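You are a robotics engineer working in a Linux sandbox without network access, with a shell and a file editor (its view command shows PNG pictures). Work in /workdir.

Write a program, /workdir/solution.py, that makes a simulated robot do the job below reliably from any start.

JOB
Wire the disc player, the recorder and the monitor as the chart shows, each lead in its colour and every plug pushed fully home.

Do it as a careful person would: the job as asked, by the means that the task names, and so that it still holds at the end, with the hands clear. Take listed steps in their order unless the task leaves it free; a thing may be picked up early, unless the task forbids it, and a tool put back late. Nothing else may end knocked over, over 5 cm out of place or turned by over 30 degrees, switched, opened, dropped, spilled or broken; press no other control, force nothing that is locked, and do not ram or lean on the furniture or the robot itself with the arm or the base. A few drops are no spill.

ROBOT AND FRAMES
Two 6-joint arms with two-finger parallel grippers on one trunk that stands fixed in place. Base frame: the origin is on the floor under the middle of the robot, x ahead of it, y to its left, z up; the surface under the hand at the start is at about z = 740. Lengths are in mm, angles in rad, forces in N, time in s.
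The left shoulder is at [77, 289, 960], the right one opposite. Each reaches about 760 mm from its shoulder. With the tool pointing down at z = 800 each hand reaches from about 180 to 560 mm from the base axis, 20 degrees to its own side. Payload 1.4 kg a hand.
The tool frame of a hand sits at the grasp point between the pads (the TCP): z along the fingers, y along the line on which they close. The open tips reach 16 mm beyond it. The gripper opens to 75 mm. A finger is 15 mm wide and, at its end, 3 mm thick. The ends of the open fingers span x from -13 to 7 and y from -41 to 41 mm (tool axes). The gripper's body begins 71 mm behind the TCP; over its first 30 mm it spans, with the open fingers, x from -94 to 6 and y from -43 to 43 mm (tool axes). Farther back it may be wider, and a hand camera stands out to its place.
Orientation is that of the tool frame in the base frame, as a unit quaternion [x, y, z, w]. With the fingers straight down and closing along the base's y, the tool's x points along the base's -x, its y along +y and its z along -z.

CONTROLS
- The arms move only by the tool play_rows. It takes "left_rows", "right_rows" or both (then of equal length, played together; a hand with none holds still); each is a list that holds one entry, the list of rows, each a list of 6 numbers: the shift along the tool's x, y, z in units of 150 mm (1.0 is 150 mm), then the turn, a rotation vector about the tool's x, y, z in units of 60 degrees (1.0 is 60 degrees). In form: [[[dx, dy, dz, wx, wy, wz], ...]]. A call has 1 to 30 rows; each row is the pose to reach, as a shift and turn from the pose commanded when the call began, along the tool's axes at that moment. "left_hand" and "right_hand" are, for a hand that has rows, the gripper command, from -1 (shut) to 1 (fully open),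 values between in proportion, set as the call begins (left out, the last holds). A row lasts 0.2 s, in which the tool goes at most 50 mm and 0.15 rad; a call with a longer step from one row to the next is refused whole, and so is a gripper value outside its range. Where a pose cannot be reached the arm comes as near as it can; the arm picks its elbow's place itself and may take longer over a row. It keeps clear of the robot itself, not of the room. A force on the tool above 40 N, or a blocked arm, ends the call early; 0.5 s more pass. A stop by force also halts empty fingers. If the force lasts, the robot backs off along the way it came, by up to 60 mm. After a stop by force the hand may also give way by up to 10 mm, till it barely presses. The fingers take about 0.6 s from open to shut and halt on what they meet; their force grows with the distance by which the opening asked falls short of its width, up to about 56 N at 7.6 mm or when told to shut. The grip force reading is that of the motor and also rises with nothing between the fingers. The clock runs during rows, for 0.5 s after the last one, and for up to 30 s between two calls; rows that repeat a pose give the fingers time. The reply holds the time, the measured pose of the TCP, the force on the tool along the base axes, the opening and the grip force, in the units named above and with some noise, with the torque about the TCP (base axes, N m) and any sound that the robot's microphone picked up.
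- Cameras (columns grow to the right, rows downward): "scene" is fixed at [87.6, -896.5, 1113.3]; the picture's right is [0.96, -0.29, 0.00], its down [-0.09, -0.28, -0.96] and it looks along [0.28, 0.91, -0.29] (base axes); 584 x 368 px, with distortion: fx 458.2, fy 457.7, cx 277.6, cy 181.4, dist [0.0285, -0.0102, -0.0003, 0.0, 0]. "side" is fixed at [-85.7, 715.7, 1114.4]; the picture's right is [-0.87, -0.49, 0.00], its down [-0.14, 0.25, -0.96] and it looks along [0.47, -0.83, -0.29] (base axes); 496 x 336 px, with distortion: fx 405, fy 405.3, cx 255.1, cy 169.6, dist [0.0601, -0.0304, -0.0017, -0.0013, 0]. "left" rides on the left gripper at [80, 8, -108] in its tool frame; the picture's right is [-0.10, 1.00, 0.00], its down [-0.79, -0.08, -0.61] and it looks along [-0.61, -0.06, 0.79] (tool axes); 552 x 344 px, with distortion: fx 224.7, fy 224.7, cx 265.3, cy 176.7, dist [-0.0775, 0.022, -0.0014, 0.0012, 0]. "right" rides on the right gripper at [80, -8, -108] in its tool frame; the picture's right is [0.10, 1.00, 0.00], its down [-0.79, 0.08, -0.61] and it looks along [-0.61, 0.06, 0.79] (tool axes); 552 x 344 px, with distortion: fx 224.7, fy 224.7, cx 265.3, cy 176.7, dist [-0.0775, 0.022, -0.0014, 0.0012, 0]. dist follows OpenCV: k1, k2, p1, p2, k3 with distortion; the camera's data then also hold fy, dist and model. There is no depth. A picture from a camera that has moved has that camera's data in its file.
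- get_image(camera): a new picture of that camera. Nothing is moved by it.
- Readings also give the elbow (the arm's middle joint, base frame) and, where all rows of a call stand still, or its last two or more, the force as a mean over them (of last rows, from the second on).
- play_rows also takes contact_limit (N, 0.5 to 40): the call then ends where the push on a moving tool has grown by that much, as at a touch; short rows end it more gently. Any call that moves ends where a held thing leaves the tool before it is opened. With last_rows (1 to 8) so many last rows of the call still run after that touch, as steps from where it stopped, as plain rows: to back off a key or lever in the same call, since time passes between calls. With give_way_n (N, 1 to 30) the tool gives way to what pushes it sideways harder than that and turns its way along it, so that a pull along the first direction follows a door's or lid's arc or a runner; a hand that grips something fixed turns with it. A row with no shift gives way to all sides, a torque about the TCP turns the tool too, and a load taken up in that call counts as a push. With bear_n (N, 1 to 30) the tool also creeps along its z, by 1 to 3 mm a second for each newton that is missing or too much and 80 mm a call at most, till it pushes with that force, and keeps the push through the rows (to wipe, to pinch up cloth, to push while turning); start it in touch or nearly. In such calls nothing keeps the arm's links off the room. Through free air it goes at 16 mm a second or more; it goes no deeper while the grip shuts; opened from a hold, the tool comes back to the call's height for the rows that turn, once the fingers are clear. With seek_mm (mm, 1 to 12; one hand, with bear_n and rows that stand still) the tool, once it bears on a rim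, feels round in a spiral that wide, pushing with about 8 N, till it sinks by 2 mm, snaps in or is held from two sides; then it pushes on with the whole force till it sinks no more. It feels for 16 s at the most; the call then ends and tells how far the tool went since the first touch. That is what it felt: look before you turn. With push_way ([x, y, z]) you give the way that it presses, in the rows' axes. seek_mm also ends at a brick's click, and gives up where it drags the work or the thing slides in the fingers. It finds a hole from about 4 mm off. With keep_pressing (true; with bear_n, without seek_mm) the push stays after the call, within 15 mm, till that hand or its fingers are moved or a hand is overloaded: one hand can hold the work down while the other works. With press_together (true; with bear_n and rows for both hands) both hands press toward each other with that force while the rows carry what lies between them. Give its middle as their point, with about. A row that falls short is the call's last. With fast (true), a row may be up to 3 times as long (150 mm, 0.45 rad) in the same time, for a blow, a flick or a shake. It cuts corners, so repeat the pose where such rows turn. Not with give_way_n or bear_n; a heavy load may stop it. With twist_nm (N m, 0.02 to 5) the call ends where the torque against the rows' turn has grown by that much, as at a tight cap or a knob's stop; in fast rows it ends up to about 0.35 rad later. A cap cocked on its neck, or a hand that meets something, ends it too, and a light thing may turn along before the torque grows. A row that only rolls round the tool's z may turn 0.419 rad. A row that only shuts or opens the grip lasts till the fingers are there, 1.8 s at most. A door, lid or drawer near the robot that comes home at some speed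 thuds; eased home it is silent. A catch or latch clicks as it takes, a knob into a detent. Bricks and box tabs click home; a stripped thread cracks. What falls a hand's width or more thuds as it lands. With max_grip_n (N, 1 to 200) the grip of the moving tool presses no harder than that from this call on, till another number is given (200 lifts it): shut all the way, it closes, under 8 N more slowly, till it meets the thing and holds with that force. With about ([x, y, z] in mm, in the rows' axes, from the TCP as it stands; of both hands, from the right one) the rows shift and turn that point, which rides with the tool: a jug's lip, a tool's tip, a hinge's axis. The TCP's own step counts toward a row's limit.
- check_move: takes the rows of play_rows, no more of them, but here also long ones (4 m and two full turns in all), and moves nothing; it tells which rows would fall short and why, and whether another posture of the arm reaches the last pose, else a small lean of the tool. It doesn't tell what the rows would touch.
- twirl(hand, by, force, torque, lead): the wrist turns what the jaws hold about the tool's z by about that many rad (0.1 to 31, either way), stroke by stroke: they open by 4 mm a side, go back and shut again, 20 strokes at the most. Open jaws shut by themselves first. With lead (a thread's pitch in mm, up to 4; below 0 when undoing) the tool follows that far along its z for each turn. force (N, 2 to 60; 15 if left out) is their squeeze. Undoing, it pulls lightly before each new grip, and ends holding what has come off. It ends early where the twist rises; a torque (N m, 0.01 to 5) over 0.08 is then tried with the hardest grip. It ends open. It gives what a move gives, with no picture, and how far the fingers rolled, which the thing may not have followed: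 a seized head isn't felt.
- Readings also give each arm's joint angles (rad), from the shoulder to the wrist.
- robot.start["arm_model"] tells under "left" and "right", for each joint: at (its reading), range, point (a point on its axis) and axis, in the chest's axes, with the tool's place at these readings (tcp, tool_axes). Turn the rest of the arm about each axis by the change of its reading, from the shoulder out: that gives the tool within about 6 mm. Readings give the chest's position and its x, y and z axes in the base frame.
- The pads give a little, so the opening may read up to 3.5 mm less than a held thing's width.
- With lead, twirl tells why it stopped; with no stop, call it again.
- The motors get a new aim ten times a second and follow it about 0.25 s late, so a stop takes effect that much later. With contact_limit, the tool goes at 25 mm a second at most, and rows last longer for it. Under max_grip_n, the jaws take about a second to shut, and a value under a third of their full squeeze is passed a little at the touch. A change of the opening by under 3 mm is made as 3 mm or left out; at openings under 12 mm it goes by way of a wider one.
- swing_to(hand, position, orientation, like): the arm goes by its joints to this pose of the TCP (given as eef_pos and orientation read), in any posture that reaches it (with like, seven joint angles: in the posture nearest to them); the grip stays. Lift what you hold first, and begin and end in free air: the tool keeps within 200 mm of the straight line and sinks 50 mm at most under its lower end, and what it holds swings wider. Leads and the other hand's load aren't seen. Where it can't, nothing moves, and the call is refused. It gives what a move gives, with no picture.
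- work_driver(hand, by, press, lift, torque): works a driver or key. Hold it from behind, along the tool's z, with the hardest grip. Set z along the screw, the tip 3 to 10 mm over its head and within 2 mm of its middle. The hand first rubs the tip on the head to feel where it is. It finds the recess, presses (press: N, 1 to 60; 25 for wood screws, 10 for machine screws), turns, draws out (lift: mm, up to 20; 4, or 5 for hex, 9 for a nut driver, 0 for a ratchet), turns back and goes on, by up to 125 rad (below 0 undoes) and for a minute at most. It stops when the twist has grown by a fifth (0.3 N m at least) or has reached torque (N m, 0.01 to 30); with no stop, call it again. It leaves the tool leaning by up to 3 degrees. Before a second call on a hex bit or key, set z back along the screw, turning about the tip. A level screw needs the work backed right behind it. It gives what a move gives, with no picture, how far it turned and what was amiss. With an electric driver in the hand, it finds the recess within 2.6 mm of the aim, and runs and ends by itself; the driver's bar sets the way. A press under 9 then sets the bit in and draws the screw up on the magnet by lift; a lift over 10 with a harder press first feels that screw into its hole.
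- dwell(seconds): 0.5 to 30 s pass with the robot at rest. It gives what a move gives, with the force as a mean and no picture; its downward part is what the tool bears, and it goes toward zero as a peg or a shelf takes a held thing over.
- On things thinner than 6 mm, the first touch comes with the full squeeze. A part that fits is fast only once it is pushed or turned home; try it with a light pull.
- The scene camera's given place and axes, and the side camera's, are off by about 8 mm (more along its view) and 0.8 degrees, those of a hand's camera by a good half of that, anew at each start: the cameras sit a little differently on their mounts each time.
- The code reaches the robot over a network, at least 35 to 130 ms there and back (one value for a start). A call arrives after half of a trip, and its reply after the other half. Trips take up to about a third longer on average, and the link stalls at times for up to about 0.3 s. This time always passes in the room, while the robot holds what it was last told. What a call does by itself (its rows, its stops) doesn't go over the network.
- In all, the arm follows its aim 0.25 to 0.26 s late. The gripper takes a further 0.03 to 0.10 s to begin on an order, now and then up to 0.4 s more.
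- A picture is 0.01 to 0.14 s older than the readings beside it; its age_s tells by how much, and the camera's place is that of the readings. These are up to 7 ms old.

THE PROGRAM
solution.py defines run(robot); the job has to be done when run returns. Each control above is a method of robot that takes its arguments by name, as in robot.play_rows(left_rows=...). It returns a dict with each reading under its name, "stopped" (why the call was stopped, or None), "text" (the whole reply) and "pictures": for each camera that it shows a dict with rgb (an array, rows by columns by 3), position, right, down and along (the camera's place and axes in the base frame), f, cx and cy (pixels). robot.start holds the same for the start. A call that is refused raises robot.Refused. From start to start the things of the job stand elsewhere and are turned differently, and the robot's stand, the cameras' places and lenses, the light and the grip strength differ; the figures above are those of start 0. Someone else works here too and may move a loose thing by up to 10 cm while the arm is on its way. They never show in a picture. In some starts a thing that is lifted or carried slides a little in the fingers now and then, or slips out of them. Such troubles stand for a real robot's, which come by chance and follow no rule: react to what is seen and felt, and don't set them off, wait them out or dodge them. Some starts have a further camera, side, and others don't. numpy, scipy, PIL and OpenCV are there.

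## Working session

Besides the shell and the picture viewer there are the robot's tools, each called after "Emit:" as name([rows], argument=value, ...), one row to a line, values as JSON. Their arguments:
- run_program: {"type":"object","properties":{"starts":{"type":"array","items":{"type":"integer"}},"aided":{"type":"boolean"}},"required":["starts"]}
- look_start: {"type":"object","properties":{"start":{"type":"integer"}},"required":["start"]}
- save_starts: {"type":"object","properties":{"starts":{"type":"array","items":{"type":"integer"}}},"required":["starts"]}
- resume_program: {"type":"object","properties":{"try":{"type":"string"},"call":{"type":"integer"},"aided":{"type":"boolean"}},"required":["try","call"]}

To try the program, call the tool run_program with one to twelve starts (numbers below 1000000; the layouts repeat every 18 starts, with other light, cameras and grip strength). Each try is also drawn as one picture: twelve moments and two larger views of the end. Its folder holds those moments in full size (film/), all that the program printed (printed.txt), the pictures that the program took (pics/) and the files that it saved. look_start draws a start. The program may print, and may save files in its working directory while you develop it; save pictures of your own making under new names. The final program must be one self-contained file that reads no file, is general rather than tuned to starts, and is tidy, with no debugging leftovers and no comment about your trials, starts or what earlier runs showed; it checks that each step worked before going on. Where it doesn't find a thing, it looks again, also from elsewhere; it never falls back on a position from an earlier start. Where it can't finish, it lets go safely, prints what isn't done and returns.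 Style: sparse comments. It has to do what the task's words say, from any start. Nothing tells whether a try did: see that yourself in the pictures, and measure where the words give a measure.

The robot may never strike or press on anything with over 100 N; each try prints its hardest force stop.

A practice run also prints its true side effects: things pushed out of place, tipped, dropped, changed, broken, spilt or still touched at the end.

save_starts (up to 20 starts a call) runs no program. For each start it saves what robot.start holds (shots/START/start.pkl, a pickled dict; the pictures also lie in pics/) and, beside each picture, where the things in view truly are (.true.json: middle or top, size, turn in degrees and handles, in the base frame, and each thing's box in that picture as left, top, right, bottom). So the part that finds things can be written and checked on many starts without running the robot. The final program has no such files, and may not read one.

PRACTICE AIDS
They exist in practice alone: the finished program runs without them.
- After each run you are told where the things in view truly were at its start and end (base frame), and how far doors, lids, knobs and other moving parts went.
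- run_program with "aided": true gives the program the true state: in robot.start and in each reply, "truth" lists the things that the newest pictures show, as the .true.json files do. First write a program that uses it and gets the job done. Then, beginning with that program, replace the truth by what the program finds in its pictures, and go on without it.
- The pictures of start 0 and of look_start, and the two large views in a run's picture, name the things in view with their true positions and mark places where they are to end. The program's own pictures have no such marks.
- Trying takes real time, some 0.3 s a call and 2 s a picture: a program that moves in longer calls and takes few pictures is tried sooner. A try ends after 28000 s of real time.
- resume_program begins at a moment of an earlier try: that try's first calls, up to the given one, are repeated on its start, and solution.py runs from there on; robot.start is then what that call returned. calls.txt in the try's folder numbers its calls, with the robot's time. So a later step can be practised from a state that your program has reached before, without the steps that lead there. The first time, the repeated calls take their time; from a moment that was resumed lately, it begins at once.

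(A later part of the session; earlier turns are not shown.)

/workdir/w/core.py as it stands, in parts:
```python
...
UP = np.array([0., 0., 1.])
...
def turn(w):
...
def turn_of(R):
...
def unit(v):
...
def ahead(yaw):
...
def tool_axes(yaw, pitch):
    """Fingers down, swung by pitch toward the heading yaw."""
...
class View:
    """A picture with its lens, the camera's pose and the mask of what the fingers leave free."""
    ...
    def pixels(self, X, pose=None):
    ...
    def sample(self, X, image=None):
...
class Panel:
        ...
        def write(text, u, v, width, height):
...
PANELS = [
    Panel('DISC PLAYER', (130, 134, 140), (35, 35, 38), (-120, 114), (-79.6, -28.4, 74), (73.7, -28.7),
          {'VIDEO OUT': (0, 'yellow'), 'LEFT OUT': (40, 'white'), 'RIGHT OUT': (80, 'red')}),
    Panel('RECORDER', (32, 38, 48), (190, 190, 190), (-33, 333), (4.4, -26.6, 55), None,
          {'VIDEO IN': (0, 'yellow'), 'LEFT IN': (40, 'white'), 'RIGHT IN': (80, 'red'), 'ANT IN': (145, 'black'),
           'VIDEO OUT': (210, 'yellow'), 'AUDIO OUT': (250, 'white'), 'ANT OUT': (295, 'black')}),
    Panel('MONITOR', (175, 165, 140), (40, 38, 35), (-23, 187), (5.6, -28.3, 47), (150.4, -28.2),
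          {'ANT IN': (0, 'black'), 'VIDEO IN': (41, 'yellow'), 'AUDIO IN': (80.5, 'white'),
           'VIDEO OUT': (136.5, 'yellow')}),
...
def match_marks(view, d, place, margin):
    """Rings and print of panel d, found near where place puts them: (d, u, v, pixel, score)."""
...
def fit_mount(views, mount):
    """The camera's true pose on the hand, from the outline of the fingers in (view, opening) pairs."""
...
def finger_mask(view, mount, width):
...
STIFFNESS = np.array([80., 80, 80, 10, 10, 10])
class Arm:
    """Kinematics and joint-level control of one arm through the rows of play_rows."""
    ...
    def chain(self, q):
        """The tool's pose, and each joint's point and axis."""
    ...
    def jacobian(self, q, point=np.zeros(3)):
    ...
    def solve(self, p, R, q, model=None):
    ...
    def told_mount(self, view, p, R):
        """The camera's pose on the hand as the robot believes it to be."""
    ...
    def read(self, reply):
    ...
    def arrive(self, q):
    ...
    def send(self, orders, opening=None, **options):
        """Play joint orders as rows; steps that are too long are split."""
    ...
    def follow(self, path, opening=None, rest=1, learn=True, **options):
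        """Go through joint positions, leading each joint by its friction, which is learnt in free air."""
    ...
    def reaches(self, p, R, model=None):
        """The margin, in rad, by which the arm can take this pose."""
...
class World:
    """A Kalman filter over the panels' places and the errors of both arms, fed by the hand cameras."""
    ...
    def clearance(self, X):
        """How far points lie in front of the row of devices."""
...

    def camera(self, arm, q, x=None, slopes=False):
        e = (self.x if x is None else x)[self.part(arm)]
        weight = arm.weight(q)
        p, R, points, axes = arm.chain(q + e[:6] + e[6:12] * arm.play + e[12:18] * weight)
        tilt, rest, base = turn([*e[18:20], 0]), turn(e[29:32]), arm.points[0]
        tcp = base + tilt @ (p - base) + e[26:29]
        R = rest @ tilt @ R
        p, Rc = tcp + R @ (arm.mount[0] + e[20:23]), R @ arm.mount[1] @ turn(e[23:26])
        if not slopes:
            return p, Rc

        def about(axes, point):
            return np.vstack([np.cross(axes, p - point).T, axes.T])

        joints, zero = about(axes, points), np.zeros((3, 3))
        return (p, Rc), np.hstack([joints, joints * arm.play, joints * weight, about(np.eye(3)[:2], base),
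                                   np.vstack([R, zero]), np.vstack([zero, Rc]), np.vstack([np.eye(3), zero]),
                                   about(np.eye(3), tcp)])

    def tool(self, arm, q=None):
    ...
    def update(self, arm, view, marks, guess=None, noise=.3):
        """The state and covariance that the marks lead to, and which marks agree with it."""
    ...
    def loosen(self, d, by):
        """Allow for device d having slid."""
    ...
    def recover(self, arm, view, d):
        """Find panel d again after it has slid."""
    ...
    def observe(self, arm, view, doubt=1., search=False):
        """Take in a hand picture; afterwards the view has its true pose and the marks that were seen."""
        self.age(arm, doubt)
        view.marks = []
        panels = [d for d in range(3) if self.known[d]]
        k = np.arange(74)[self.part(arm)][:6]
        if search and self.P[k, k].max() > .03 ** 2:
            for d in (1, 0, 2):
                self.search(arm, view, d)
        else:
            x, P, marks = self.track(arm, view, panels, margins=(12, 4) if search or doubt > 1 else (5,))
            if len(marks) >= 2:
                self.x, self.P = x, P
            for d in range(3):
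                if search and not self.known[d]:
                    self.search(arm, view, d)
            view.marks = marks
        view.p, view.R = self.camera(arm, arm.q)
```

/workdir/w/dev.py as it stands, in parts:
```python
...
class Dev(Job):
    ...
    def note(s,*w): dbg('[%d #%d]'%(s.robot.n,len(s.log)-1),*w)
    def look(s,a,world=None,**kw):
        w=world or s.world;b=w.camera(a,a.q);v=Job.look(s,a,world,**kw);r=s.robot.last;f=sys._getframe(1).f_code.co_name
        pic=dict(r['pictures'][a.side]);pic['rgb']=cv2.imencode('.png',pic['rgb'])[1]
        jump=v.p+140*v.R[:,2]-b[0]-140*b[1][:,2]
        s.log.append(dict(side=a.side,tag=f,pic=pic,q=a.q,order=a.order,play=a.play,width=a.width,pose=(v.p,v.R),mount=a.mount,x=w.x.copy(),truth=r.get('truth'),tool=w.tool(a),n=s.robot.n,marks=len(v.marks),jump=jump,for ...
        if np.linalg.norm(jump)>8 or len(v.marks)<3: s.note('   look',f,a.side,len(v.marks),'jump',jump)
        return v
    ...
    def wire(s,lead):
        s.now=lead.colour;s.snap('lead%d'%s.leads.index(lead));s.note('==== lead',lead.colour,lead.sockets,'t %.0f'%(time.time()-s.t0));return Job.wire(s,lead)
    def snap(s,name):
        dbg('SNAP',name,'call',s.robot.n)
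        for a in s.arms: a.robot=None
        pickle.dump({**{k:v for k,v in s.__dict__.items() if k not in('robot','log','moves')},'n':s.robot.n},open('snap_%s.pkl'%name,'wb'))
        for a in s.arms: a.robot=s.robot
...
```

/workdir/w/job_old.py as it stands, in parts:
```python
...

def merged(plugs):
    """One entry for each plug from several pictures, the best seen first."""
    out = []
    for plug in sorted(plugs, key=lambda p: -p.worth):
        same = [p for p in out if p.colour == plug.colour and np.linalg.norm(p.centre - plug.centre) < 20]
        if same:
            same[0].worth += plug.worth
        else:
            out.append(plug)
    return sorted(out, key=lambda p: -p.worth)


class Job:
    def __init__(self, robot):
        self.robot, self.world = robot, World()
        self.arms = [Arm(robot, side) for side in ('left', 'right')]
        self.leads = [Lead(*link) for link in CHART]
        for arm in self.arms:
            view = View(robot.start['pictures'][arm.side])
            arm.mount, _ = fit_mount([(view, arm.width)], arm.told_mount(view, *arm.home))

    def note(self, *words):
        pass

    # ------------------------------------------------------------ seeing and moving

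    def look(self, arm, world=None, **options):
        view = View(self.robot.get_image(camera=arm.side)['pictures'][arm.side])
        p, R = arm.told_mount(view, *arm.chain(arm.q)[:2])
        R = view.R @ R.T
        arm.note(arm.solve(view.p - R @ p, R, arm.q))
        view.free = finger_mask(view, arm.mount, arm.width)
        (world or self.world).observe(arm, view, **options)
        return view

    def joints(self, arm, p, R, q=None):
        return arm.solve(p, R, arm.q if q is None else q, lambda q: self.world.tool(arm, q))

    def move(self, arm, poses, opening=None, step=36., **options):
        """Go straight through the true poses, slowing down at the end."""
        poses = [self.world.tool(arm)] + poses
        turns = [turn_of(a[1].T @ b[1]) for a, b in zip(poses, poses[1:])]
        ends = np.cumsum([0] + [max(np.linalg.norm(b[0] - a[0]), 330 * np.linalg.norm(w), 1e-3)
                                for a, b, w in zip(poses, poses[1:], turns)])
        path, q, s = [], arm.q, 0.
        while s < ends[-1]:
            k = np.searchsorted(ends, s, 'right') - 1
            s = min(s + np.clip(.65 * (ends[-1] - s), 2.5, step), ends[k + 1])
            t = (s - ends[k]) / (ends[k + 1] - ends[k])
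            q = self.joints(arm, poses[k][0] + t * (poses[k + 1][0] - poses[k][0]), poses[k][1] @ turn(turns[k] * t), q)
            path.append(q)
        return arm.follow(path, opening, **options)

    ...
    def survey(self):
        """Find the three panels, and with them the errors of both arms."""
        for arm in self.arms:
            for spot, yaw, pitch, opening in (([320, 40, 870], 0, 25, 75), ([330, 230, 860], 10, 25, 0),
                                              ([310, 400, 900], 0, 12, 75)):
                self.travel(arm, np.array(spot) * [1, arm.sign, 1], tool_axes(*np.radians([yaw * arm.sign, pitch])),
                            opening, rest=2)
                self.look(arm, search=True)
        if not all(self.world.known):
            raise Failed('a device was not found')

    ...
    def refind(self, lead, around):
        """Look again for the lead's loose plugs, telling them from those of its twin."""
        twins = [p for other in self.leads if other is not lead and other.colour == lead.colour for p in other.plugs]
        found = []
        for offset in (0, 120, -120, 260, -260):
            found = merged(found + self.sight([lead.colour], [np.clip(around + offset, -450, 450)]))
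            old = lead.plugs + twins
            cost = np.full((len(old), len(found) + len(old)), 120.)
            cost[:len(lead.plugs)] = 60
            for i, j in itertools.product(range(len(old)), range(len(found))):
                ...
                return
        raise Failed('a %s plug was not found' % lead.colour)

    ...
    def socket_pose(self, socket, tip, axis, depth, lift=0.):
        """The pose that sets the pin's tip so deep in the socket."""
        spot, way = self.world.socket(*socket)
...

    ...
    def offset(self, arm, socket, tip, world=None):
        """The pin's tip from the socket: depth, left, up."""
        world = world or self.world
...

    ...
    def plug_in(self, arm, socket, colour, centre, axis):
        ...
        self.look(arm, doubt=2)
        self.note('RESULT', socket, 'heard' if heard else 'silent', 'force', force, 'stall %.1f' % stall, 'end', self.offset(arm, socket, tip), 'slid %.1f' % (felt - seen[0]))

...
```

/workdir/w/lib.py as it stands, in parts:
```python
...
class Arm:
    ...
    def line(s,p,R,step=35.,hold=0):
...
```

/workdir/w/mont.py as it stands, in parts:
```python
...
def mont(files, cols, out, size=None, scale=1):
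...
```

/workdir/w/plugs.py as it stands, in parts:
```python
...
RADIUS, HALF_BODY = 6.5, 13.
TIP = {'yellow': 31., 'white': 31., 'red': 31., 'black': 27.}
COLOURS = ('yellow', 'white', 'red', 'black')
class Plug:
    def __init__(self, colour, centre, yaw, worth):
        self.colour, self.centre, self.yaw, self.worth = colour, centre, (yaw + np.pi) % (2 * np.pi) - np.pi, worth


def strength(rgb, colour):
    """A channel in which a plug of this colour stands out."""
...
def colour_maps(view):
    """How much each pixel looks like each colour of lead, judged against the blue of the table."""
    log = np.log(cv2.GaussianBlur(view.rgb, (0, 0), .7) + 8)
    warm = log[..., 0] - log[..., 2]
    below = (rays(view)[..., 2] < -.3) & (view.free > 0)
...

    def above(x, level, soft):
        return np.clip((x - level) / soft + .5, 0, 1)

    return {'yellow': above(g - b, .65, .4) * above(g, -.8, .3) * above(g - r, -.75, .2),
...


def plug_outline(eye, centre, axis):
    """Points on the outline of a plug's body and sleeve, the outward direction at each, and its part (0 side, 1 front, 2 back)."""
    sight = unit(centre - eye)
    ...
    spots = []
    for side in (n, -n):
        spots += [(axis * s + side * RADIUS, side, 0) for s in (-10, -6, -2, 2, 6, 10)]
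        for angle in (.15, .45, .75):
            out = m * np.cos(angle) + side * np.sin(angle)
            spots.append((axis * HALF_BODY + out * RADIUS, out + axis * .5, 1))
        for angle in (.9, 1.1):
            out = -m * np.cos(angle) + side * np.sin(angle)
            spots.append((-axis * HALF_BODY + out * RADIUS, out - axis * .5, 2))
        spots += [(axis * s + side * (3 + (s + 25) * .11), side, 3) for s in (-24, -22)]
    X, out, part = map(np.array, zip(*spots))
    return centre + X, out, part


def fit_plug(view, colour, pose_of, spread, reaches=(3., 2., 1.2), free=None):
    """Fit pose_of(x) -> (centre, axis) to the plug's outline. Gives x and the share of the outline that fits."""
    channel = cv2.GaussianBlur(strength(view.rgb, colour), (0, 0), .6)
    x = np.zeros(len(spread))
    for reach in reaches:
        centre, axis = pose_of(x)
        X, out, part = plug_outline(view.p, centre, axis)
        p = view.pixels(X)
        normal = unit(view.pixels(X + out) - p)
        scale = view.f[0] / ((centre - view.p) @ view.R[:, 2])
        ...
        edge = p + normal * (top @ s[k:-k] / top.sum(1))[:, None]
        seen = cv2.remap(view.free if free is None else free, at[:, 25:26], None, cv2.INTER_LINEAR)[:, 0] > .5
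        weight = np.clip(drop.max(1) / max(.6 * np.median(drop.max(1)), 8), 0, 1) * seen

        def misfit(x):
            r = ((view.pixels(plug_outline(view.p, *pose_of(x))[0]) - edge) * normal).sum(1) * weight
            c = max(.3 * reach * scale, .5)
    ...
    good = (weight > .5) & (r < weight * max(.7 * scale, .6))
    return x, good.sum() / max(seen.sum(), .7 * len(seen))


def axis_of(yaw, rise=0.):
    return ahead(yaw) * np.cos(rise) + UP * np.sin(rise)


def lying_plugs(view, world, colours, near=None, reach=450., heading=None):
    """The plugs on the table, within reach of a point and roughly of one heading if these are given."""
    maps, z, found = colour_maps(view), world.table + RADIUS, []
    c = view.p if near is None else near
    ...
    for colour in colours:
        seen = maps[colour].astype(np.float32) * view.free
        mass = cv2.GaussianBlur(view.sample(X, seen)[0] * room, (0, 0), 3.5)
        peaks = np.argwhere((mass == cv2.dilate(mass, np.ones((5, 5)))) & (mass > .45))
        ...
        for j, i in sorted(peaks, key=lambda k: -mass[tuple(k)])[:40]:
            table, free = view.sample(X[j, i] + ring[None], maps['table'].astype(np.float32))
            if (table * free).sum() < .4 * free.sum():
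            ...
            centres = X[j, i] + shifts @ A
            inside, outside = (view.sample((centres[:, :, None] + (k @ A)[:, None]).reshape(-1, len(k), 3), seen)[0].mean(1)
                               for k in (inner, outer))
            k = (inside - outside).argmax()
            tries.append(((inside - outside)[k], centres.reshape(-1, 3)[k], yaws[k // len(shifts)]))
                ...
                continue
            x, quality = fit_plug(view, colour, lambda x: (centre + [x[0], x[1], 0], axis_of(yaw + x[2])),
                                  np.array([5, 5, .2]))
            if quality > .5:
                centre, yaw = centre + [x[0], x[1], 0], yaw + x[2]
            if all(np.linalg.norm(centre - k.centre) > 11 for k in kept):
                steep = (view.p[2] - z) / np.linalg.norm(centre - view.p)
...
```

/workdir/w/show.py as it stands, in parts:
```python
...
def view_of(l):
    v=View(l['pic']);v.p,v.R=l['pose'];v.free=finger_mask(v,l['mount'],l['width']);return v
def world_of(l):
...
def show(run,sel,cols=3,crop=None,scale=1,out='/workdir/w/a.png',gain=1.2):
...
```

```bash
cd /workdir/w; python - <<'E'
s=open('plugs.py').read()
s=s.replace('''    def __init__(self, colour, centre, yaw, worth):
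        self.colour, self.centre, self.yaw, self.worth = colour, centre, (yaw + np.pi) % (2 * np.pi) - np.pi, worth
''','''    def __init__(self, colour, centre, yaw=0., worth=0.):
        self.colour, self.centre, self.yaw, self.worth = colour, centre, (yaw + np.pi) % (2 * np.pi) - np.pi, worth
        self.misses = 0
''')
s=s.replace('''    log = np.log(cv2.GaussianBlur(view.rgb, (0, 0), .7) + 8)
''','''    log = np.log(cv2.GaussianBlur(view.rgb, (0, 0), .7) + 8)
''')
s=s.replace('''        return np.clip((x - level) / soft + .5, 0, 1)
''','''        return np.clip((x - level) / soft + .5, 0, 1).astype(np.float32)
''')
s=s.replace('''def fit_plug(view, colour, pose_of, spread, reaches=(3., 2., 1.2), free=None):
    """Fit pose_of(x) -> (centre, axis) to the plug's outline. Gives x and the share of the outline that fits."""
    channel = cv2.GaussianBlur(strength(view.rgb, colour), (0, 0), .6)
    x = np.zeros(len(spread))
    for reach in reaches:
        centre, axis = pose_of(x)
        X, out, part = plug_outline(view.p, centre, axis)
        p = view.pixels(X)
''','''def fit_plug(view, colour, centre, yaw):
    """Fit a lying plug to its outline. Gives its centre, its heading and the share of the outline that fits."""
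    def outline(x):
        return plug_outline(view.p, centre + [x[0], x[1], 0], ahead(yaw + x[2]))

    channel = cv2.GaussianBlur(strength(view.rgb, colour), (0, 0), .6)
    x, spread = np.zeros(3), np.array([5, 5, .2])
    for reach in (3., 2., 1.2):
        X, out = outline(x)
        p = view.pixels(X)
''')
s=s.replace("cv2.remap(view.free if free is None else free, at","cv2.remap(view.free, at")
s=s.replace("view.pixels(plug_outline(view.p, *pose_of(x))[0])","view.pixels(outline(x)[0])")
s=s.replace('''    return x, good.sum() / max(seen.sum(), .7 * len(seen))


def axis_of(yaw, rise=0.):
    return ahead(yaw) * np.cos(rise) + UP * np.sin(rise)
''','''    return centre + [x[0], x[1], 0], yaw + x[2], good.sum() / max(seen.sum(), .7 * len(seen))
''')
s=s.replace('''    """Points on the outline of a plug's body and sleeve, the outward direction at each, and its part (0 side, 1 front, 2 back)."""''','''    """Points on the outline of a plug's body and sleeve, and the outward direction at each."""''')
s=s.replace("side * RADIUS, side, 0)","side * RADIUS, side)").replace("out + axis * .5, 1)","out + axis * .5)").replace("out - axis * .5, 2)","out - axis * .5)").replace("* .11), side, 3)","* .11), side)")
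s=s.replace('''    X, out, part = map(np.array, zip(*spots))
    return centre + X, out, part''','''    X, out = map(np.array, zip(*spots))
    return centre + X, out''')
s=s.replace("maps, z, found = colour_maps(view), world.table + RADIUS, []","maps, z, found = view.maps, world.table + RADIUS, []")
s=s.replace('''        seen = maps[colour].astype(np.float32) * view.free
''','''        seen = maps[colour] * view.free
        crossed = np.maximum(seen, .6 * view.free * np.max([maps[other] for other in COLOURS], 0))
''')
s=s.replace("maps['table'].astype(np.float32))","maps['table'])")
s=s.replace('''            inside, outside = (view.sample((centres[:, :, None] + (k @ A)[:, None]).reshape(-1, len(k), 3), seen)[0].mean(1)
                               for k in (inner, outer))
''','''            inside, outside = (view.sample((centres[:, :, None] + (k @ A)[:, None]).reshape(-1, len(k), 3), m)[0].mean(1)
                               for k, m in ((inner, crossed), (outer, seen)))
''')
s=s.replace('''            x, quality = fit_plug(view, colour, lambda x: (centre + [x[0], x[1], 0], axis_of(yaw + x[2])),
                                  np.array([5, 5, .2]))
            if quality > .5:
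                centre, yaw = centre + [x[0], x[1], 0], yaw + x[2]
''','''            *fitted, quality = fit_plug(view, colour, centre, yaw)
            if quality > .5:
                centre, yaw = fitted
''')
s+='''

def merged(plugs):
    """One entry for each plug from several pictures, the best seen first."""
    out = []
    for plug in sorted(plugs, key=lambda p: -p.worth):
        same = [p for p in out if p.colour == plug.colour and np.linalg.norm(p.centre - plug.centre) < 20]
        if same:
            same[0].worth += plug.worth
        else:
            out.append(plug)
    return sorted(out, key=lambda p: -p.worth)


def pairings(plugs, count):
    """The ways to take so many pairs from the plugs."""
    if count == 0:
        yield []
    for i, j in itertools.combinations(range(len(plugs) * bool(count)), 2):
        for rest in pairings(plugs[i + 1:j] + plugs[j + 1:], count - 1):
            yield [[plugs[i], plugs[j]]] + rest


def unlike_ends(a, b):
    """How little two plugs look like the ends of one lead that lies in a U."""
    return (min(abs(np.linalg.norm(a.centre - b.centre) - 80) / 40, 3) + .5 * (1 - np.cos(a.yaw - b.yaw))
            + 4 / (1 + 5 * a.worth) + 4 / (1 + 5 * b.worth))


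def free_shift(view, world, plug, obstacles):
    """The shortest way from the plug to where shut fingers come down clear of cables and these points."""
    steps = np.arange(-60, 61, 2.)
    along, across = np.meshgrid(steps, steps)
    shifts = along[..., None] * ahead(plug.yaw) + across[..., None] * ahead(plug.yaw + np.pi / 2)
    busy = np.zeros(along.shape)
    for height in np.arange(8, 46, 3):
        X = plug.centre + shifts + UP * height
        behind = view.p + (X - view.p) * (view.p[2] - plug.centre[2]) / (view.p[2] - X[..., 2:])
        s, t = ((behind - plug.centre) @ ahead(plug.yaw + a) for a in (0, np.pi / 2))
        table, free = view.sample(X, view.maps['table'])
        own = (abs(t) < 10 + .2 * np.maximum(-s - 25, 0)) & (s < 37)
        busy = np.maximum(busy, (1 - table) * (free > .99) * ~own * (world.clearance(behind) > 8))
    busy = busy > .65
    for point in obstacles:
        busy |= np.linalg.norm((plug.centre + shifts - point)[..., :2], axis=-1) < 5
    gap = 2 * cv2.distanceTransform(np.uint8(~busy), cv2.DIST_L2, 3)
    cost = (np.hypot(along, across) + .3 * along + 12 * np.maximum(12 - gap, 0)
            + 5 * np.maximum(min(world.clearance(plug.centre), 40) - world.clearance(plug.centre + shifts), 0))
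    return shifts.reshape(-1, 3)[cost.argmin()]


def tip_error(view, mount, tip, axis):
    """How far the tip of a held plug lies from where it is believed, across the line of sight; None if unclear."""
    sight = unit(tip - mount[0])
    up = unit(axis - sight * (axis @ sight))
    s = np.arange(-14, 12, .25)
    X = tip + s[:, None, None] * up + np.linspace(-3, 3, 7)[:, None] * np.cross(up, sight)
    table = cv2.remap(view.maps['table'], view.pixels(X, mount).astype(np.float32), None, cv2.INTER_LINEAR).mean(1)
    edges = np.array([table[k:k + 10].mean() - table[k - 16:k].mean() for k in range(16, len(s) - 10)])
    return (s[edges.argmax() + 16], up) if edges.max() > .55 else None
'''
open('plugs.py','w').write(s)
E
cat > job.py <<'E'
from plugs import *
import copy
from scipy.optimize import linear_sum_assignment

# ---------------------------------------------------------------- the job

CHART = [('red', (0, 'RIGHT OUT'), (1, 'RIGHT IN')),
         ('white', (1, 'AUDIO OUT'), (2, 'AUDIO IN')),
         ('white', (0, 'LEFT OUT'), (1, 'LEFT IN')),
         ('yellow', (0, 'VIDEO OUT'), (1, 'VIDEO IN')),
         ('black', (1, 'ANT OUT'), (2, 'ANT IN')),
         ('yellow', (1, 'VIDEO OUT'), (2, 'VIDEO IN'))]
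CABLE = 325.
PITCH = np.radians(28)
OPEN = 24.
GIVE = .33  # mm a newton by which the arm bends beyond its readings
STANDS = (10.5, 12.5, 15.)  # the push that each device takes without sliding, N
GRIP = np.array([.85, 0, 11.45])  # a held plug's centre in the tool frame
AXIS = tool_axes(0, PITCH)[0]
GRIPS = [(0, PITCH), (np.pi, PITCH), (0, 0), (np.pi, 0)]  # the hand's heading from the plug's, and its pitch
HAND = np.array([(x, y, z) for x in (-94, 6) for y in (-43, 43) for z in (-71, -101)]
                + [(x, y, -108) for x in (60, 100) for y in (-35, 35)] + [(9, -35, -45), (9, 35, -45)])


class Failed(Exception):
    pass


class Lead:
    def __init__(self, colour, *sockets):
        self.colour, self.sockets = colour, sockets
        self.open = list(sockets)
        self.plugs = []


class Job:
    def __init__(self, robot):
        self.robot, self.world = robot, World()
        self.arms = [Arm(robot, side) for side in ('left', 'right')]
        self.leads = [Lead(*link) for link in CHART]
        for arm, other in zip(self.arms, self.arms[::-1]):
            view = View(robot.start['pictures'][arm.side])
            arm.mount, _ = fit_mount([(view, arm.width)], arm.told_mount(view, *arm.home))
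            arm.other = other

    def note(self, *words):
        pass

    # ------------------------------------------------------------ seeing and moving

    def look(self, arm, **options):
        view = View(self.robot.get_image(camera=arm.side)['pictures'][arm.side])
        p, R = arm.told_mount(view, *arm.chain(arm.q)[:2])
        R = view.R @ R.T
        arm.arrive(arm.solve(view.p - R @ p, R, arm.q))
        view.free = finger_mask(view, arm.mount, arm.width)
        self.world.observe(arm, view, **options)
        view.maps = colour_maps(view)
        return view

    def joints(self, arm, p, R, q=None):
        return arm.solve(p, R, arm.q if q is None else q, lambda q: self.world.tool(arm, q))

    def move(self, arm, poses, opening=None, step=36., **options):
        """Go straight through the true poses, slowing down at the end."""
        poses = [self.world.tool(arm)] + poses
        turns = [turn_of(a[1].T @ b[1]) for a, b in zip(poses, poses[1:])]
        ends = np.cumsum([0] + [max(np.linalg.norm(b[0] - a[0]), 330 * np.linalg.norm(w), 1e-3)
                                for a, b, w in zip(poses, poses[1:], turns)])
        path, q, s = [], arm.q, 0.
        while s < ends[-1]:
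            k = np.searchsorted(ends, s, 'right') - 1
            s = min(s + np.clip(.65 * (ends[-1] - s), 2.5, step), ends[k + 1])
            t = (s - ends[k]) / (ends[k + 1] - ends[k])
            q = self.joints(arm, poses[k][0] + t * (poses[k + 1][0] - poses[k][0]), poses[k][1] @ turn(turns[k] * t), q)
            path.append(q)
        return arm.follow(path, opening, **options)

    def route(self, arm, p, R, height):
        """Poses that lead up, across in front of the devices, and down to the pose."""
        if arm.other.sign * (self.world.tool(arm.other)[0][1] - p[1]) < 330:
            self.park(arm.other)
        p0, R0 = self.world.tool(arm)
        p, z = np.array(p, float), self.world.table + height
        a, b = p0 + UP * max(z - p0[2], 0), p + UP * max(z - p[2], 0)
        start, end = (np.array([np.arctan2(-M[0, 1], M[1, 1]), np.arcsin(-M[2, 0])]) for M in (R0, R))
        poses = [(a, R0)]
        n = int(max(np.linalg.norm(b - a) / 40, abs(end - start).max() / .5)) + 1
        for t in np.arange(1, n) / n:
            spot, (yaw, pitch) = a + (b - a) * t, start + (end - start) * t
            if all(self.world.known):
                room = 60 + 50 * (1 - pitch / PITCH)
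                spot[0] -= max(room - self.world.clearance(spot + np.outer([-45, 0, 45], [0, 1, 0])).min(), 0)
            poses.append((spot, tool_axes(yaw, pitch)))
        return poses + [(b, R), (p, R)]

    def travel(self, arm, p, R, opening=None, height=110.):
        self.move(arm, self.route(arm, p, R, height), opening, rest=2)

    def park(self, arm):
        if abs(self.world.tool(arm)[0] - [290, 400 * arm.sign, 930]).max() > 40:
            self.travel(arm, [290, 400 * arm.sign, 930], tool_axes(0, 0), 0)

    def scan(self, x, y):
        """A picture from above of the table about this point."""
        arm, spot = self.arms[int(y < 0)], np.array([x - 60, np.clip(y, -480, 480), 920])
        spot[0] -= max(115 - self.world.clearance(spot + np.outer([-60, 0, 60], [0, 1, 0])).min(), 0)
        spot[0] = np.clip(spot[0], 300, 420)
        self.travel(arm, spot, tool_axes(0, 0), 0)
        return self.look(arm, doubt=1.5)

    # ------------------------------------------------------------ finding the devices and the leads

    def survey(self):
        """Find the three panels, and with them the errors of both arms."""
        for back, aside, up in ((0, 0, 0), (-30, 70, -20), (20, -60, 20)):
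            for arm in self.arms:
                for (x, y, z), yaw, pitch, opening in (((320, 40, 870), 0, 25, 75), ((330, 230, 860), 10, 25, 0),
                                                       ((310, 400, 900), 0, 12, 75)):
                    self.travel(arm, [x - back, (y + aside) * arm.sign, z + up],
                                tool_axes(*np.radians([yaw * arm.sign, pitch])), opening)
                    self.look(arm, search=True)
            if all(self.world.known) and all(map(self.world.calibrated, self.arms)):
                return
        raise Failed('a device was not found')

    def find_leads(self):
        found = []
        for x, ys in ((0, (-400, -250, -90, 90, 250, 400)), (480, (330, 170, 10, -170, -330))):
            for y in ys:
                found += lying_plugs(self.scan(x, y), self.world, COLOURS)
            found = merged(found)
            if all(sum(p.colour == c and p.worth > .5 for p in found) >= 2 * sum(c == link[0] for link in CHART)
                   for c in COLOURS):
                break
        self.note('found', found)
        for colour in COLOURS:
            leads = sorted((lead for lead in self.leads if lead.colour == colour), key=lambda lead: lead.sockets[0][0])
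            plugs = [p for p in found if p.colour == colour][:6]
            plugs += [Plug(colour, self.front_of(lead)) for lead in leads for _ in lead.sockets]
            pairs = min(pairings(plugs, len(leads)), key=lambda pairs: sum(unlike_ends(*pair) for pair in pairs))
            for lead, pair in zip(leads, sorted(pairs, key=lambda pair: -max(pair, key=lambda p: p.worth).centre[1])):
                lead.plugs = pair

    def front_of(self, lead):
        middle = np.mean([self.world.socket(*socket)[0] for socket in lead.sockets], 0)
        return np.array([middle[0] - 130, middle[1], self.world.table + RADIUS])

    def loop(self, lead):
        """Roughly where the lead hangs once both its plugs are in."""
        (a, way_a), (b, way_b) = (self.world.socket(*socket) for socket in lead.sockets)
        legs = [spot - way * s for spot, way in ((a, way_a), (b, way_b)) for s in (10, 20, 30)]
        a, b, t = a - 40 * way_a, b - 40 * way_b, np.linspace(0, 1, 50)[:, None]
        for k in range(20, 260, 4):
            X = (1 - t) ** 2 * (a * (1 + 2 * t) - 3 * t * k * way_a) + t ** 2 * (b * (3 - 2 * t) - 3 * (1 - t) * k * way_b)
            if np.linalg.norm(np.diff(X, axis=0), axis=1).sum() > CABLE:
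                break
        return np.vstack([legs, X])

    def loops(self):
        return np.vstack([np.empty((0, 3))] + [self.loop(lead) for lead in self.leads if not lead.open])

    def order_leads(self):
        """Leads that lie on top, or that another's loop would hang over, come first."""
        def harm(a, b):
            gaps = np.array([np.linalg.norm((self.loop(a) - p.centre)[:, :2], axis=1).min() for p in b.plugs])
            middle, way = np.mean([p.centre for p in a.plugs], 0), unit(sum(ahead(p.yaw) for p in a.plugs))
            on_top = any(-170 < (p.centre - middle) @ way < 0 and abs((p.centre - middle) @ np.cross(UP, way)) < 48
                         for p in b.plugs)
            return np.clip((34 - gaps) / 16, 0, 1).sum() + on_top

        cost = {(a, b): harm(a, b) for a, b in itertools.permutations(self.leads, 2)}
        self.leads = list(min(itertools.permutations(self.leads),
                              key=lambda order: round(sum(cost[pair] for pair in itertools.combinations(order, 2)), 1)))
        self.note('order', [(l.colour, l.sockets[0][0]) for l in self.leads], sum(cost[pair] for pair in itertools.combinations(self.leads, 2)))

    def refind(self, lead):
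        """Look again for the lead's loose plugs, telling them from those of its twin."""
        twins = [p for other in self.leads if other is not lead and other.colour == lead.colour for p in other.plugs]
        fixed = [self.world.socket(*socket)[0] for socket in lead.sockets if socket not in lead.open]
        x, y = np.mean([p.centre for p in lead.plugs], 0)[:2]
        y = np.clip(y, fixed[0][1] - 150, fixed[0][1] + 150) if fixed else y
        old, own, found = lead.plugs + twins, len(lead.plugs), []
        for dx, dy, least in ((0, 0, .3), (60, 100, .3), (60, -100, .3), (-60, 240, .2), (-60, -240, .12)):
            found = merged(found + lying_plugs(self.scan(x + dx, y + dy), self.world, [lead.colour]))
            good = [p for p in found if p.worth > least]
            cost = np.full((len(old), len(good) + len(old)), 120.)
            cost[:own] = 70
            for (i, was), (j, now) in itertools.product(enumerate(old), enumerate(good)):
                gap = np.linalg.norm(was.centre - now.centre)
                if i < own:
                    gap = min(.2 * gap, 35) + sum(max(np.linalg.norm(now.centre - s) - CABLE - 30, 0) for s in fixed)
                cost[i, j] = gap + 20 / (1 + 2 * now.worth)
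            picks = linear_sum_assignment(cost)[1]
            self.note('refind', found, picks)
            if (picks[:own] < len(good)).all():
                for plug, j in zip(old, picks):
                    if j < len(good):
                        plug.centre, plug.yaw = good[j].centre, good[j].yaw
                return
        raise Failed('a %s plug was not found' % lead.colour)

    # ------------------------------------------------------------ taking and carrying a plug

    def grasp_pose(self, plug, grip, lift=0., shift=0.):
        R = tool_axes(plug.yaw + grip[0], grip[1])
        return np.r_[plug.centre[:2], self.world.table + RADIUS + lift] + shift - R @ GRIP, R

    def margin(self, arm, p, R):
        """By how much the arm can take this pose; below 0 if it cannot or the hand would meet a device."""
        X = p + HAND @ R.T
        if (self.world.clearance(X) < np.where(X[:, 2] > self.world.table + 92, -20, 8)).any():
            return -1.
        return arm.reaches(p, R) - .1

    def locate(self, arm, plug, reach):
        """Correct the plug's place from a near picture; None if it is not about where it was."""
        view = self.look(arm)
        seen = lying_plugs(view, self.world, [plug.colour], plug.centre, reach, plug.yaw)
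        self.note('seen', seen)
        seen = [p for p in seen if p.worth > .1]
        if seen:
            best = max(seen, key=lambda p: p.worth)
            plug.centre, plug.yaw = best.centre, best.yaw
            return view

    def take(self, arm, plug, grip):
        """Grip the plug with the fingertips on the table and lift it. Gives its centre in the tool frame."""
        self.travel(arm, *self.grasp_pose(plug, grip, 60), 0)
        view = self.locate(arm, plug, 25)
        if view is None or self.margin(arm, *self.grasp_pose(plug, grip)) < -.05:
            raise Failed('a %s plug had moved' % plug.colour)
        loops = self.loops()
        shift = free_shift(view, self.world, plug, loops[self.world.clearance(loops) < 75])
        self.note('shift', shift)
        if np.linalg.norm(shift) > 3:  # shut fingers sweep other cables off the plug
            self.move(arm, [self.grasp_pose(plug, grip, lift, shift) for lift in (55, 15.5)])
            self.move(arm, [self.grasp_pose(plug, grip, 15.5)], step=8, learn=False)
            arm.send([arm.order] * 2, OPEN)
        else:
            self.move(arm, [self.grasp_pose(plug, grip, lift) for lift in (50, 16)], OPEN, rest=2)
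        before = plug.centre
        self.locate(arm, plug, 18)
        if np.linalg.norm(plug.centre - before) > 8:
            raise Failed('a %s plug had moved' % plug.colour)
        self.move(arm, [self.grasp_pose(plug, grip, lift) for lift in (11, -2.5)], step=6, learn=False)
        p, R = self.world.tool(arm)
        arm.send([arm.q] * 4, 0)
        self.note('held', (plug.centre - p) @ R, arm.width)
        if not 8 < arm.width < 14:
            raise Failed('a %s plug was missed' % plug.colour)
        self.move(arm, [(p + UP * 25 - ahead(plug.yaw) * 12, R)])
        return GRIP + AXIS * (AXIS @ ((plug.centre - p) @ R - GRIP))

    def carry(self, arm, p, R):
        """Take the held plug there in short stages, so that a cable that has caught is not pulled on."""
        poses = self.route(arm, p, R, 85.)
        stage = []
        for pose in poses:
            stage.append(pose)
            if pose is poses[-1] or np.linalg.norm(pose[0] - self.world.tool(arm)[0]) > 50:
                self.move(arm, stage, rest=1 + (pose is poses[-1]))
                stage = []
                if arm.width < 8:
                    raise Failed('a plug slipped out')
                if np.linalg.norm(self.world.tool(arm)[0] - pose[0]) > 16:
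                    raise Failed('a cable caught')

    def resting_place(self, arm, lead, plug, grip):
        """A free place near the lead's sockets, where the plug points at the devices as well as the hand allows."""
        things = np.vstack([self.loops()] + [p.centre for other in self.leads for p in other.plugs if p is not plug]
                           + [np.zeros(3)])
        places = []
        for dx, dy, yaw in itertools.product((20, -10, -40), range(-450, 451, 30), (0, .7, 1.4)):
            place = Plug(plug.colour, self.front_of(lead) + [dx, dy, 0], np.copysign(yaw, plug.yaw))
            room = min(np.linalg.norm((things - place.centre)[:, :2], axis=1).min(), 40)
            places.append((.15 * abs(dy) + 40 * yaw - room, place))
        for _, place in sorted(places, key=lambda p: p[0]):
            if self.margin(arm, *self.grasp_pose(place, grip)) > 0:
                return place
        return plug

    def put_down(self, arm, plug, grip):
        self.travel(arm, *self.grasp_pose(plug, grip, 10), height=85.)
        self.move(arm, [self.grasp_pose(plug, grip, -1)], step=5, learn=False)

    def let_go(self, arm):
        arm.send([arm.q] * 3, OPEN)
        p, R = self.world.tool(arm)
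        self.move(arm, [(p + UP * 20 - R @ AXIS * 3, R), (p + UP * 45 - R @ AXIS * 25, R)])

    # ------------------------------------------------------------ plugging in

    def socket_pose(self, socket, tip, depth, lift=0., nod=0.):
        """The pose that sets the pin's tip so deep in the socket."""
        spot, way = self.world.socket(*socket)
        R = tool_axes(self.world.place(socket[0])[2], PITCH - nod)
        return spot + way * depth + UP * lift - R @ tip, R

    def offset(self, arm, socket, tip):
        """The pin's tip from the socket: depth, left, up."""
        (p, R), (spot, way) = self.world.tool(arm), self.world.socket(*socket)
        return np.array([way, np.cross(UP, way), UP]) @ (p + R @ tip - spot)

    def sight_panel(self, arm, d, **options):
        """A picture that is sure to show where panel d stands."""
        view = self.look(arm, **options)
        return sum(mark[0] == d for mark in view.marks) >= 2 or self.world.recover(arm, view, d)

    def check_grip(self, arm, socket, colour, tip):
        """Carry the plug before its socket, dip it against the table's blue and see where its tip is."""
        self.carry(arm, *self.socket_pose(socket, tip, -75, 25, PITCH - .1))
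        seen = tip_error(self.look(arm), arm.mount, tip, AXIS)
        self.note('tip', seen and seen[0])
        if seen is None:
            return tip
        error = seen[0] - (1.5 if colour == 'black' else -.5)
        if abs(error) > 5:
            raise Failed('a %s plug sat askew in the fingers' % colour)
        return tip + seen[1] * error

    def line_up(self, arm, socket, tip):
        """Bring the pin just before the socket, guided by the panel's print."""
        self.move(arm, [self.socket_pose(socket, tip, -32, 15), self.socket_pose(socket, tip, -25)], step=25)
        if not self.sight_panel(arm, socket[0]):
            self.move(arm, [self.socket_pose(socket, tip, -90, 35)], rest=2)
            if not self.sight_panel(arm, socket[0]):
                raise Failed('the %s was lost from sight' % PANELS[socket[0]].name.lower())
            self.move(arm, [self.socket_pose(socket, tip, -32, 15), self.socket_pose(socket, tip, -25)], step=25)
            self.look(arm)
        for again in range(3):
            self.move(arm, [self.socket_pose(socket, tip, depth) for depth in [-18] * bool(again) + [-9]], step=8)
            self.look(arm)
            miss = np.linalg.norm(self.offset(arm, socket, tip)[1:])
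            self.note('offset', self.offset(arm, socket, tip))
            if miss < 2.7:
                return
        if miss > 6:
            raise Failed('a cable caught')

    def press(self, arm, socket, tip, force, depth=None, down=0., nod=0.):
        """Push along the socket with this force, and down, which keeps the device from sliding."""
        depth = self.offset(arm, socket, tip)[0] - GIVE * force if depth is None else depth
        q = self.joints(arm, *self.socket_pose(socket, tip, depth + np.copysign(4, force), nod=nod))
        way = np.sign(self.joints(arm, *self.socket_pose(socket, tip, depth + np.copysign(14, force), nod=nod), q) - q)
        push = self.world.socket(*socket)[1] * force - UP * down
        load = arm.jacobian(q, tip - AXIS * 5)[:3].T @ push / 1000 / STIFFNESS
        done = arm.send([q + arm.lead(q, way) + load] * 2)
        felt = self.offset(arm, socket, tip) - [GIVE * force * done, 0, 0]
        self.note('push', force, down, felt, 'SNAP' * arm.snapped)
        return felt, done

    def relax(self, arm):
        arm.send([(arm.q + arm.order) / 2, arm.q, arm.q])

    def caught(self, arm, socket, tip):
        """Whether the socket holds the pin against a sideways move."""
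        self.relax(arm)
        (p, R), way = self.world.tool(arm), self.world.socket(*socket)[1]
        before = self.offset(arm, socket, tip)[1]
        self.move(arm, [(p - way * 1.5 + np.cross(UP, way) * 8, R)], step=4, learn=False)
        self.note('sideways', self.offset(arm, socket, tip)[1] - before)
        return self.offset(arm, socket, tip)[1] - before < 4

    def enter(self, arm, socket, tip):
        """Set the pin into the socket's mouth. Gives how deep it sits, or None if it met the panel."""
        self.move(arm, [self.socket_pose(socket, tip, depth) for depth in (-4, 2)], step=5, learn=False)
        for force in (3, 6, 9):
            felt, _ = self.press(arm, socket, tip, force)
        if arm.snapped or (felt[0] > 6 and abs(felt[1:]).max() < 5) or self.caught(arm, socket, tip):
            return felt[0]

    def seat(self, arm, socket, tip, depth):
        """Push harder and harder till the plug snaps home, at other tilts if it jams."""
        stands = STANDS[socket[0]]
        for nod in (.01, .08, -.05):
            for force in range(12, 30, 2):
                last = arm.snapped
                felt, done = self.press(arm, socket, tip, force, depth, max(force - stands, 0), nod)
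                slid = felt[0] > depth + 10
                if last or not done or felt[2] < -6 or (slid and not arm.snapped):
                    break
            self.relax(arm)
            self.world.loosen(socket[0], 3 + 5 * slid)
            if arm.snapped or felt[2] < -6:
                break
            stands -= 3 * slid
            self.sight_panel(arm, socket[0], doubt=2)
            depth = self.offset(arm, socket, tip)[0] + 1
        return arm.snapped

    def draw_out(self, arm, socket, tip):
        """Pull lightly. Tells whether the plug came free."""
        depth = self.offset(arm, socket, tip)[0]
        for force in (-3, -7, -11):
            self.press(arm, socket, tip, force, depth, max(-force - 7, 0))
            if self.offset(arm, socket, tip)[0] < -5:
                return True
        self.relax(arm)
        return self.offset(arm, socket, tip)[0] < 0

    def plug_in(self, arm, socket, colour, centre):
        for lift in (0, 3, -3, 6):
            tip = self.check_grip(arm, socket, colour, centre + AXIS * TIP[colour]) - tool_axes(0, PITCH)[2] * lift
            self.line_up(arm, socket, tip)
            arm.snapped = False
            depth = self.enter(arm, socket, tip)
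            if depth is not None and (self.seat(arm, socket, tip, depth) or not self.draw_out(arm, socket, tip)):
                self.note('RESULT', socket, 'heard' if arm.snapped else 'SILENT', 'stall %.1f' % depth, 'end', self.offset(arm, socket, tip))
                return
            self.move(arm, [self.socket_pose(socket, tip, -30)], step=15)
        raise Failed('a %s plug would not go in' % colour)

    # ------------------------------------------------------------ the whole

    def choose(self, lead):
        """The next plug, its socket (None if it must be laid down anew first), the arm and the grip."""
        options = []
        for plug, socket, arm, grip in itertools.product(lead.plugs, lead.open, self.arms, GRIPS):
            pose = self.socket_pose(socket, GRIP + AXIS * TIP[lead.colour], 12)
            grasp, insert = self.margin(arm, *self.grasp_pose(plug, grip)), arm.reaches(*pose) - .1
            direct = insert > 0 and grip == GRIPS[0]
            cost = 1000 * (insert < 0) + 1500 * (grip != GRIPS[0]) - 50 * min(grasp, insert, .6) + 600 * plug.misses
            if len(lead.open) == 2:
                mate, = [p for p in lead.plugs if p is not plug]
                side = 1 if socket == lead.sockets[0] else -1
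                cost += np.linalg.norm(mate.centre - pose[0])
                cost += 500 * (side * (plug.centre[1] - mate.centre[1]) < 0) + 400 * (side * (pose[0][1] - mate.centre[1]) < 45)
            if grasp > 0:
                options.append((cost, plug, socket if direct else None, arm, grip))
        if not options:
            raise Failed('a %s plug lies out of reach' % lead.colour)
        return min(options, key=lambda o: o[0])[1:]

    def move_plug(self, lead, plug, socket, arm, grip):
        """Take one plug into its socket, or to a better place on the table."""
        holding = False
        try:
            centre = self.take(arm, plug, grip)
            holding = True
            if socket:
                self.plug_in(arm, socket, lead.colour, centre)
                lead.open.remove(socket)
                lead.plugs.remove(plug)
            else:
                place = self.resting_place(arm, lead, plug, grip)
                self.carry(arm, *self.grasp_pose(place, grip, 40))
                plug.centre, plug.yaw = place.centre, place.yaw
                self.put_down(arm, plug, grip)
        except (Failed, self.robot.Refused) as why:
            print('Trying again:', why)
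            self.note('FAILED', why)
            plug.misses += 1
            if holding and arm.width > 8:
                self.put_down(arm, plug, grip)
            for d in range(3):
                self.world.loosen(d, 3 * holding)
        self.let_go(arm)

    def wire(self, lead):
        for _ in range(6):
            if lead.open:
                self.refind(lead)
                choice = self.choose(lead)
                self.note('next', choice[0], choice[1], choice[2].side, choice[3])
                self.move_plug(lead, *choice)

    def inspect(self):
        """Reopen any socket that is seen to be empty."""
        for y in (-280, -120, 40, 200, 360):
            view = self.scan(0, y)
            self.note('rings', [(m[0], m[1], round(float(m[4]), 2)) for m in view.marks if m[2] == 0], lying_plugs(view, self.world, COLOURS))

    def work(self):
        self.survey()
        self.find_leads()
        self.order_leads()
        for _ in range(2):
            for lead in self.leads:
                try:
                    self.wire(lead)
                except Failed as why:
                    print('Put off:', why)
                    self.note('PUT OFF', why)
            self.inspect()
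            if not any(lead.open for lead in self.leads):
                break
        for arm in self.arms:
            self.park(arm)
        print('open', [lead.open for lead in self.leads])
E
python - <<'E'
s=open('/workdir/w/core.py').read()
s=s.replace('''        k = np.arange(74)[self.part(arm)][:6]
        if search and self.P[k, k].max() > .03 ** 2:
''','''        if search and not self.calibrated(arm):
''')
s=s.replace('''    def camera(self, arm, q, x=None, slopes=False):
''','''    def calibrated(self, arm):
        return self.P.diagonal()[self.part(arm)][:6].max() < .03 ** 2

    def camera(self, arm, q, x=None, slopes=False):
''')
open('/workdir/w/core.py','w').write(s)
s=open('/workdir/w/dev.py').read()
s=s.replace("""    def look(s,a,world=None,**kw):
        w=world or s.world;b=w.camera(a,a.q);v=Job.look(s,a,world,**kw);""","""    def look(s,a,**kw):
        w=s.world;b=w.camera(a,a.q);v=Job.look(s,a,**kw);""")
s=s.replace("force=a.reply[a.side+'_wrist_force'],","")
s=s.replace("""        s.now=lead.colour;s.snap(""","""        if not lead.open: return
        s.now=lead.colour;s.snap(""")
s=s.replace("""    def snap(s,name):""","""    def move_plug(s,lead,plug,*a):
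        s.last_move=(lead,plug)+a;s.snap('p%d'%s.robot.n);return Job.move_plug(s,lead,plug,*a)
    def snap(s,name):""")
open('/workdir/w/dev.py','w').write(s)
s=open('/workdir/w/show.py').read()
s=s.replace("l['width']);return v","l['width']);v.maps=colour_maps(v);return v")
open('/workdir/w/show.py','w').write(s)
E
cat > t13.py <<'E'
from show import *
import copy
# calibrated threshold after survey, order of leads, ring scores
for run in ('013_start1','013_start2','013_start3','013_start4'):
    st=pickle.load(open('/workdir/runs/%s/snap_lead0.pkl'%run,'rb'))
    w=st['world'];print(run,[np.sqrt(w.P.diagonal()[w.part(a)][:6]).max().round(4)*1000 for a in st['arms']])
    j=Dev.__new__(Dev);j.__dict__.update(st);j.note=print;j.order_leads()
L=load('013_start1')
for l in L[-4:]:
    v=view_of(l);w=world_of(l);print([(m[0],m[1],round(float(m[4]),2)) for d in range(3) for m in match_marks(v,d,w.place(d),4) if m[2]==0],lying_plugs(v,w,COLOURS))
E
python t13.py
```

```text
013_start1 [np.float64(12.9), np.float64(11.799999999999999)]
order [('white', 1), ('white', 0), ('red', 0), ('yellow', 0), ('black', 1), ('yellow', 1)] 1.105299908490131
013_start2 [np.float64(13.0), np.float64(12.200000000000001)]
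order [('white', 1), ('yellow', 1), ('black', 1), ('red', 0), ('white', 0), ('yellow', 0)] 1.0
013_start3 [np.float64(12.4), np.float64(12.1)]
order [('red', 0), ('yellow', 0), ('white', 0), ('yellow', 1), ('white', 1), ('black', 1)] 1.2098641451910235
013_start4 [np.float64(12.4), np.float64(12.200000000000001)]
order [('red', 0), ('yellow', 0), ('white', 0), ('yellow', 1), ('white', 1), ('black', 1)] 0.703924658754872
[(1, 145, 0.9)] [<white 394 146 -166° w0.40>, <white 439 -3 -172° w0.14>, <white 437 159 165° w0.16>, <red 449 -46 161° w0.16>]
[(0, 40, 0.94), (1, 145, 0.92)] [<yellow 455 -176 -178° w0.19>, <white 396 148 19° w0.52>, <white 450 23 171° w0.39>, <white 450 -223 -179° w0.15>, <white 381 -247 -136° w0.09>, <red 448 -23 165° w0.22>, <black 453 -271 167° w0.10>]
[(0, 40, 0.96), (2, 136.5, 0.85)] [<white 395 149 18° w0.49>, <white 438 58 172° w0.14>, <white 448 220 18° w0.14>, <white 393 196 -158° w0.12>, <white 476 -447 -180° w0.07>, <white 407 201 -158° w0.08>, <red 452 230 4° w0.21>, <red 389 196 -165° w0.14>, <red 447 13 163° w0.23>, <red 460 219 -175° w0.10>]
[(0, 40, 0.89), (1, 145, 0.95), (2, 136.5, 0.87)] [<yellow 453 131 163° w0.16>, <yellow 370 132 167° w0.16>, <red 446 39 160° w0.17>]
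```

```bash
cd /workdir/w; python - <<'E'
s=open('job.py').read()
old=s[s.index("        for y in (-280, -120, 40, 200, 360):"):s.index("    def work(self):")]
new='''        for y in (-280, -120, 40, 200, 360):
            empty = [mark[:2] for mark in self.scan(0, y).marks if mark[2] == 0 and mark[4] > .82]
            self.note('empty', empty)
            for lead in self.leads:
                for d, label in lead.sockets:
                    if (d, PANELS[d].sockets[label][0]) in empty and (d, label) not in lead.open:
                        lead.open.append((d, label))
                        lead.plugs.append(Plug(lead.colour, self.front_of(lead)))

'''
s=s.replace(old,new);open('job.py','w').write(s)
E
cat > t14.py <<'E'
from show import *
import re
ims=[]
for run in ('013_start1','013_start3','013_start4'):
    L=load(run)
    for i,l in enumerate(L):
        if l['tag']!='take' or L[i-1]['tag']!='sight' or (run[-1]=='3' and i>62) or i<55: continue
        v=view_of(l);w=world_of(l);p,R=l['tool'];c=p+R@GRIP;c[2]=w.table+6.5
        s=lying_plugs(v,w,[l['lead']],c,25,np.arctan2(-R[0,1],R[1,1]))
        if not s: continue
        pl=max(s,key=lambda p:p.worth);t=time.time();sh=free_shift(v,w,pl,[])
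        im=np.clip(v.rgb[...,::-1]*1.3,0,255).astype(np.uint8).copy()
        a,b=v.pixels(np.array([pl.centre+sh+UP*8,pl.centre+sh+UP*45])).astype(int);cv2.line(im,tuple(a),tuple(b),(0,255,0),1)
        im=cv2.resize(im[::-1,::-1][100:310,150:430],None,fx=1.2,fy=1.2);cv2.putText(im,'%s %d %s w%.2f'%(run[-1],i,sh[:2].round(),pl.worth),(3,15),0,.5,(0,255,0));ims.append(im)
print(time.time()-t)
mont(ims[:16],4,'a.png')
E
python t14.py
```

```text
0.008882284164428711/workdir/w/plugs.py:192: RuntimeWarning: overflow encountered in multiply
  gap = 2 * cv2.distanceTransform(np.uint8(~busy), cv2.DIST_L2, 3)
```

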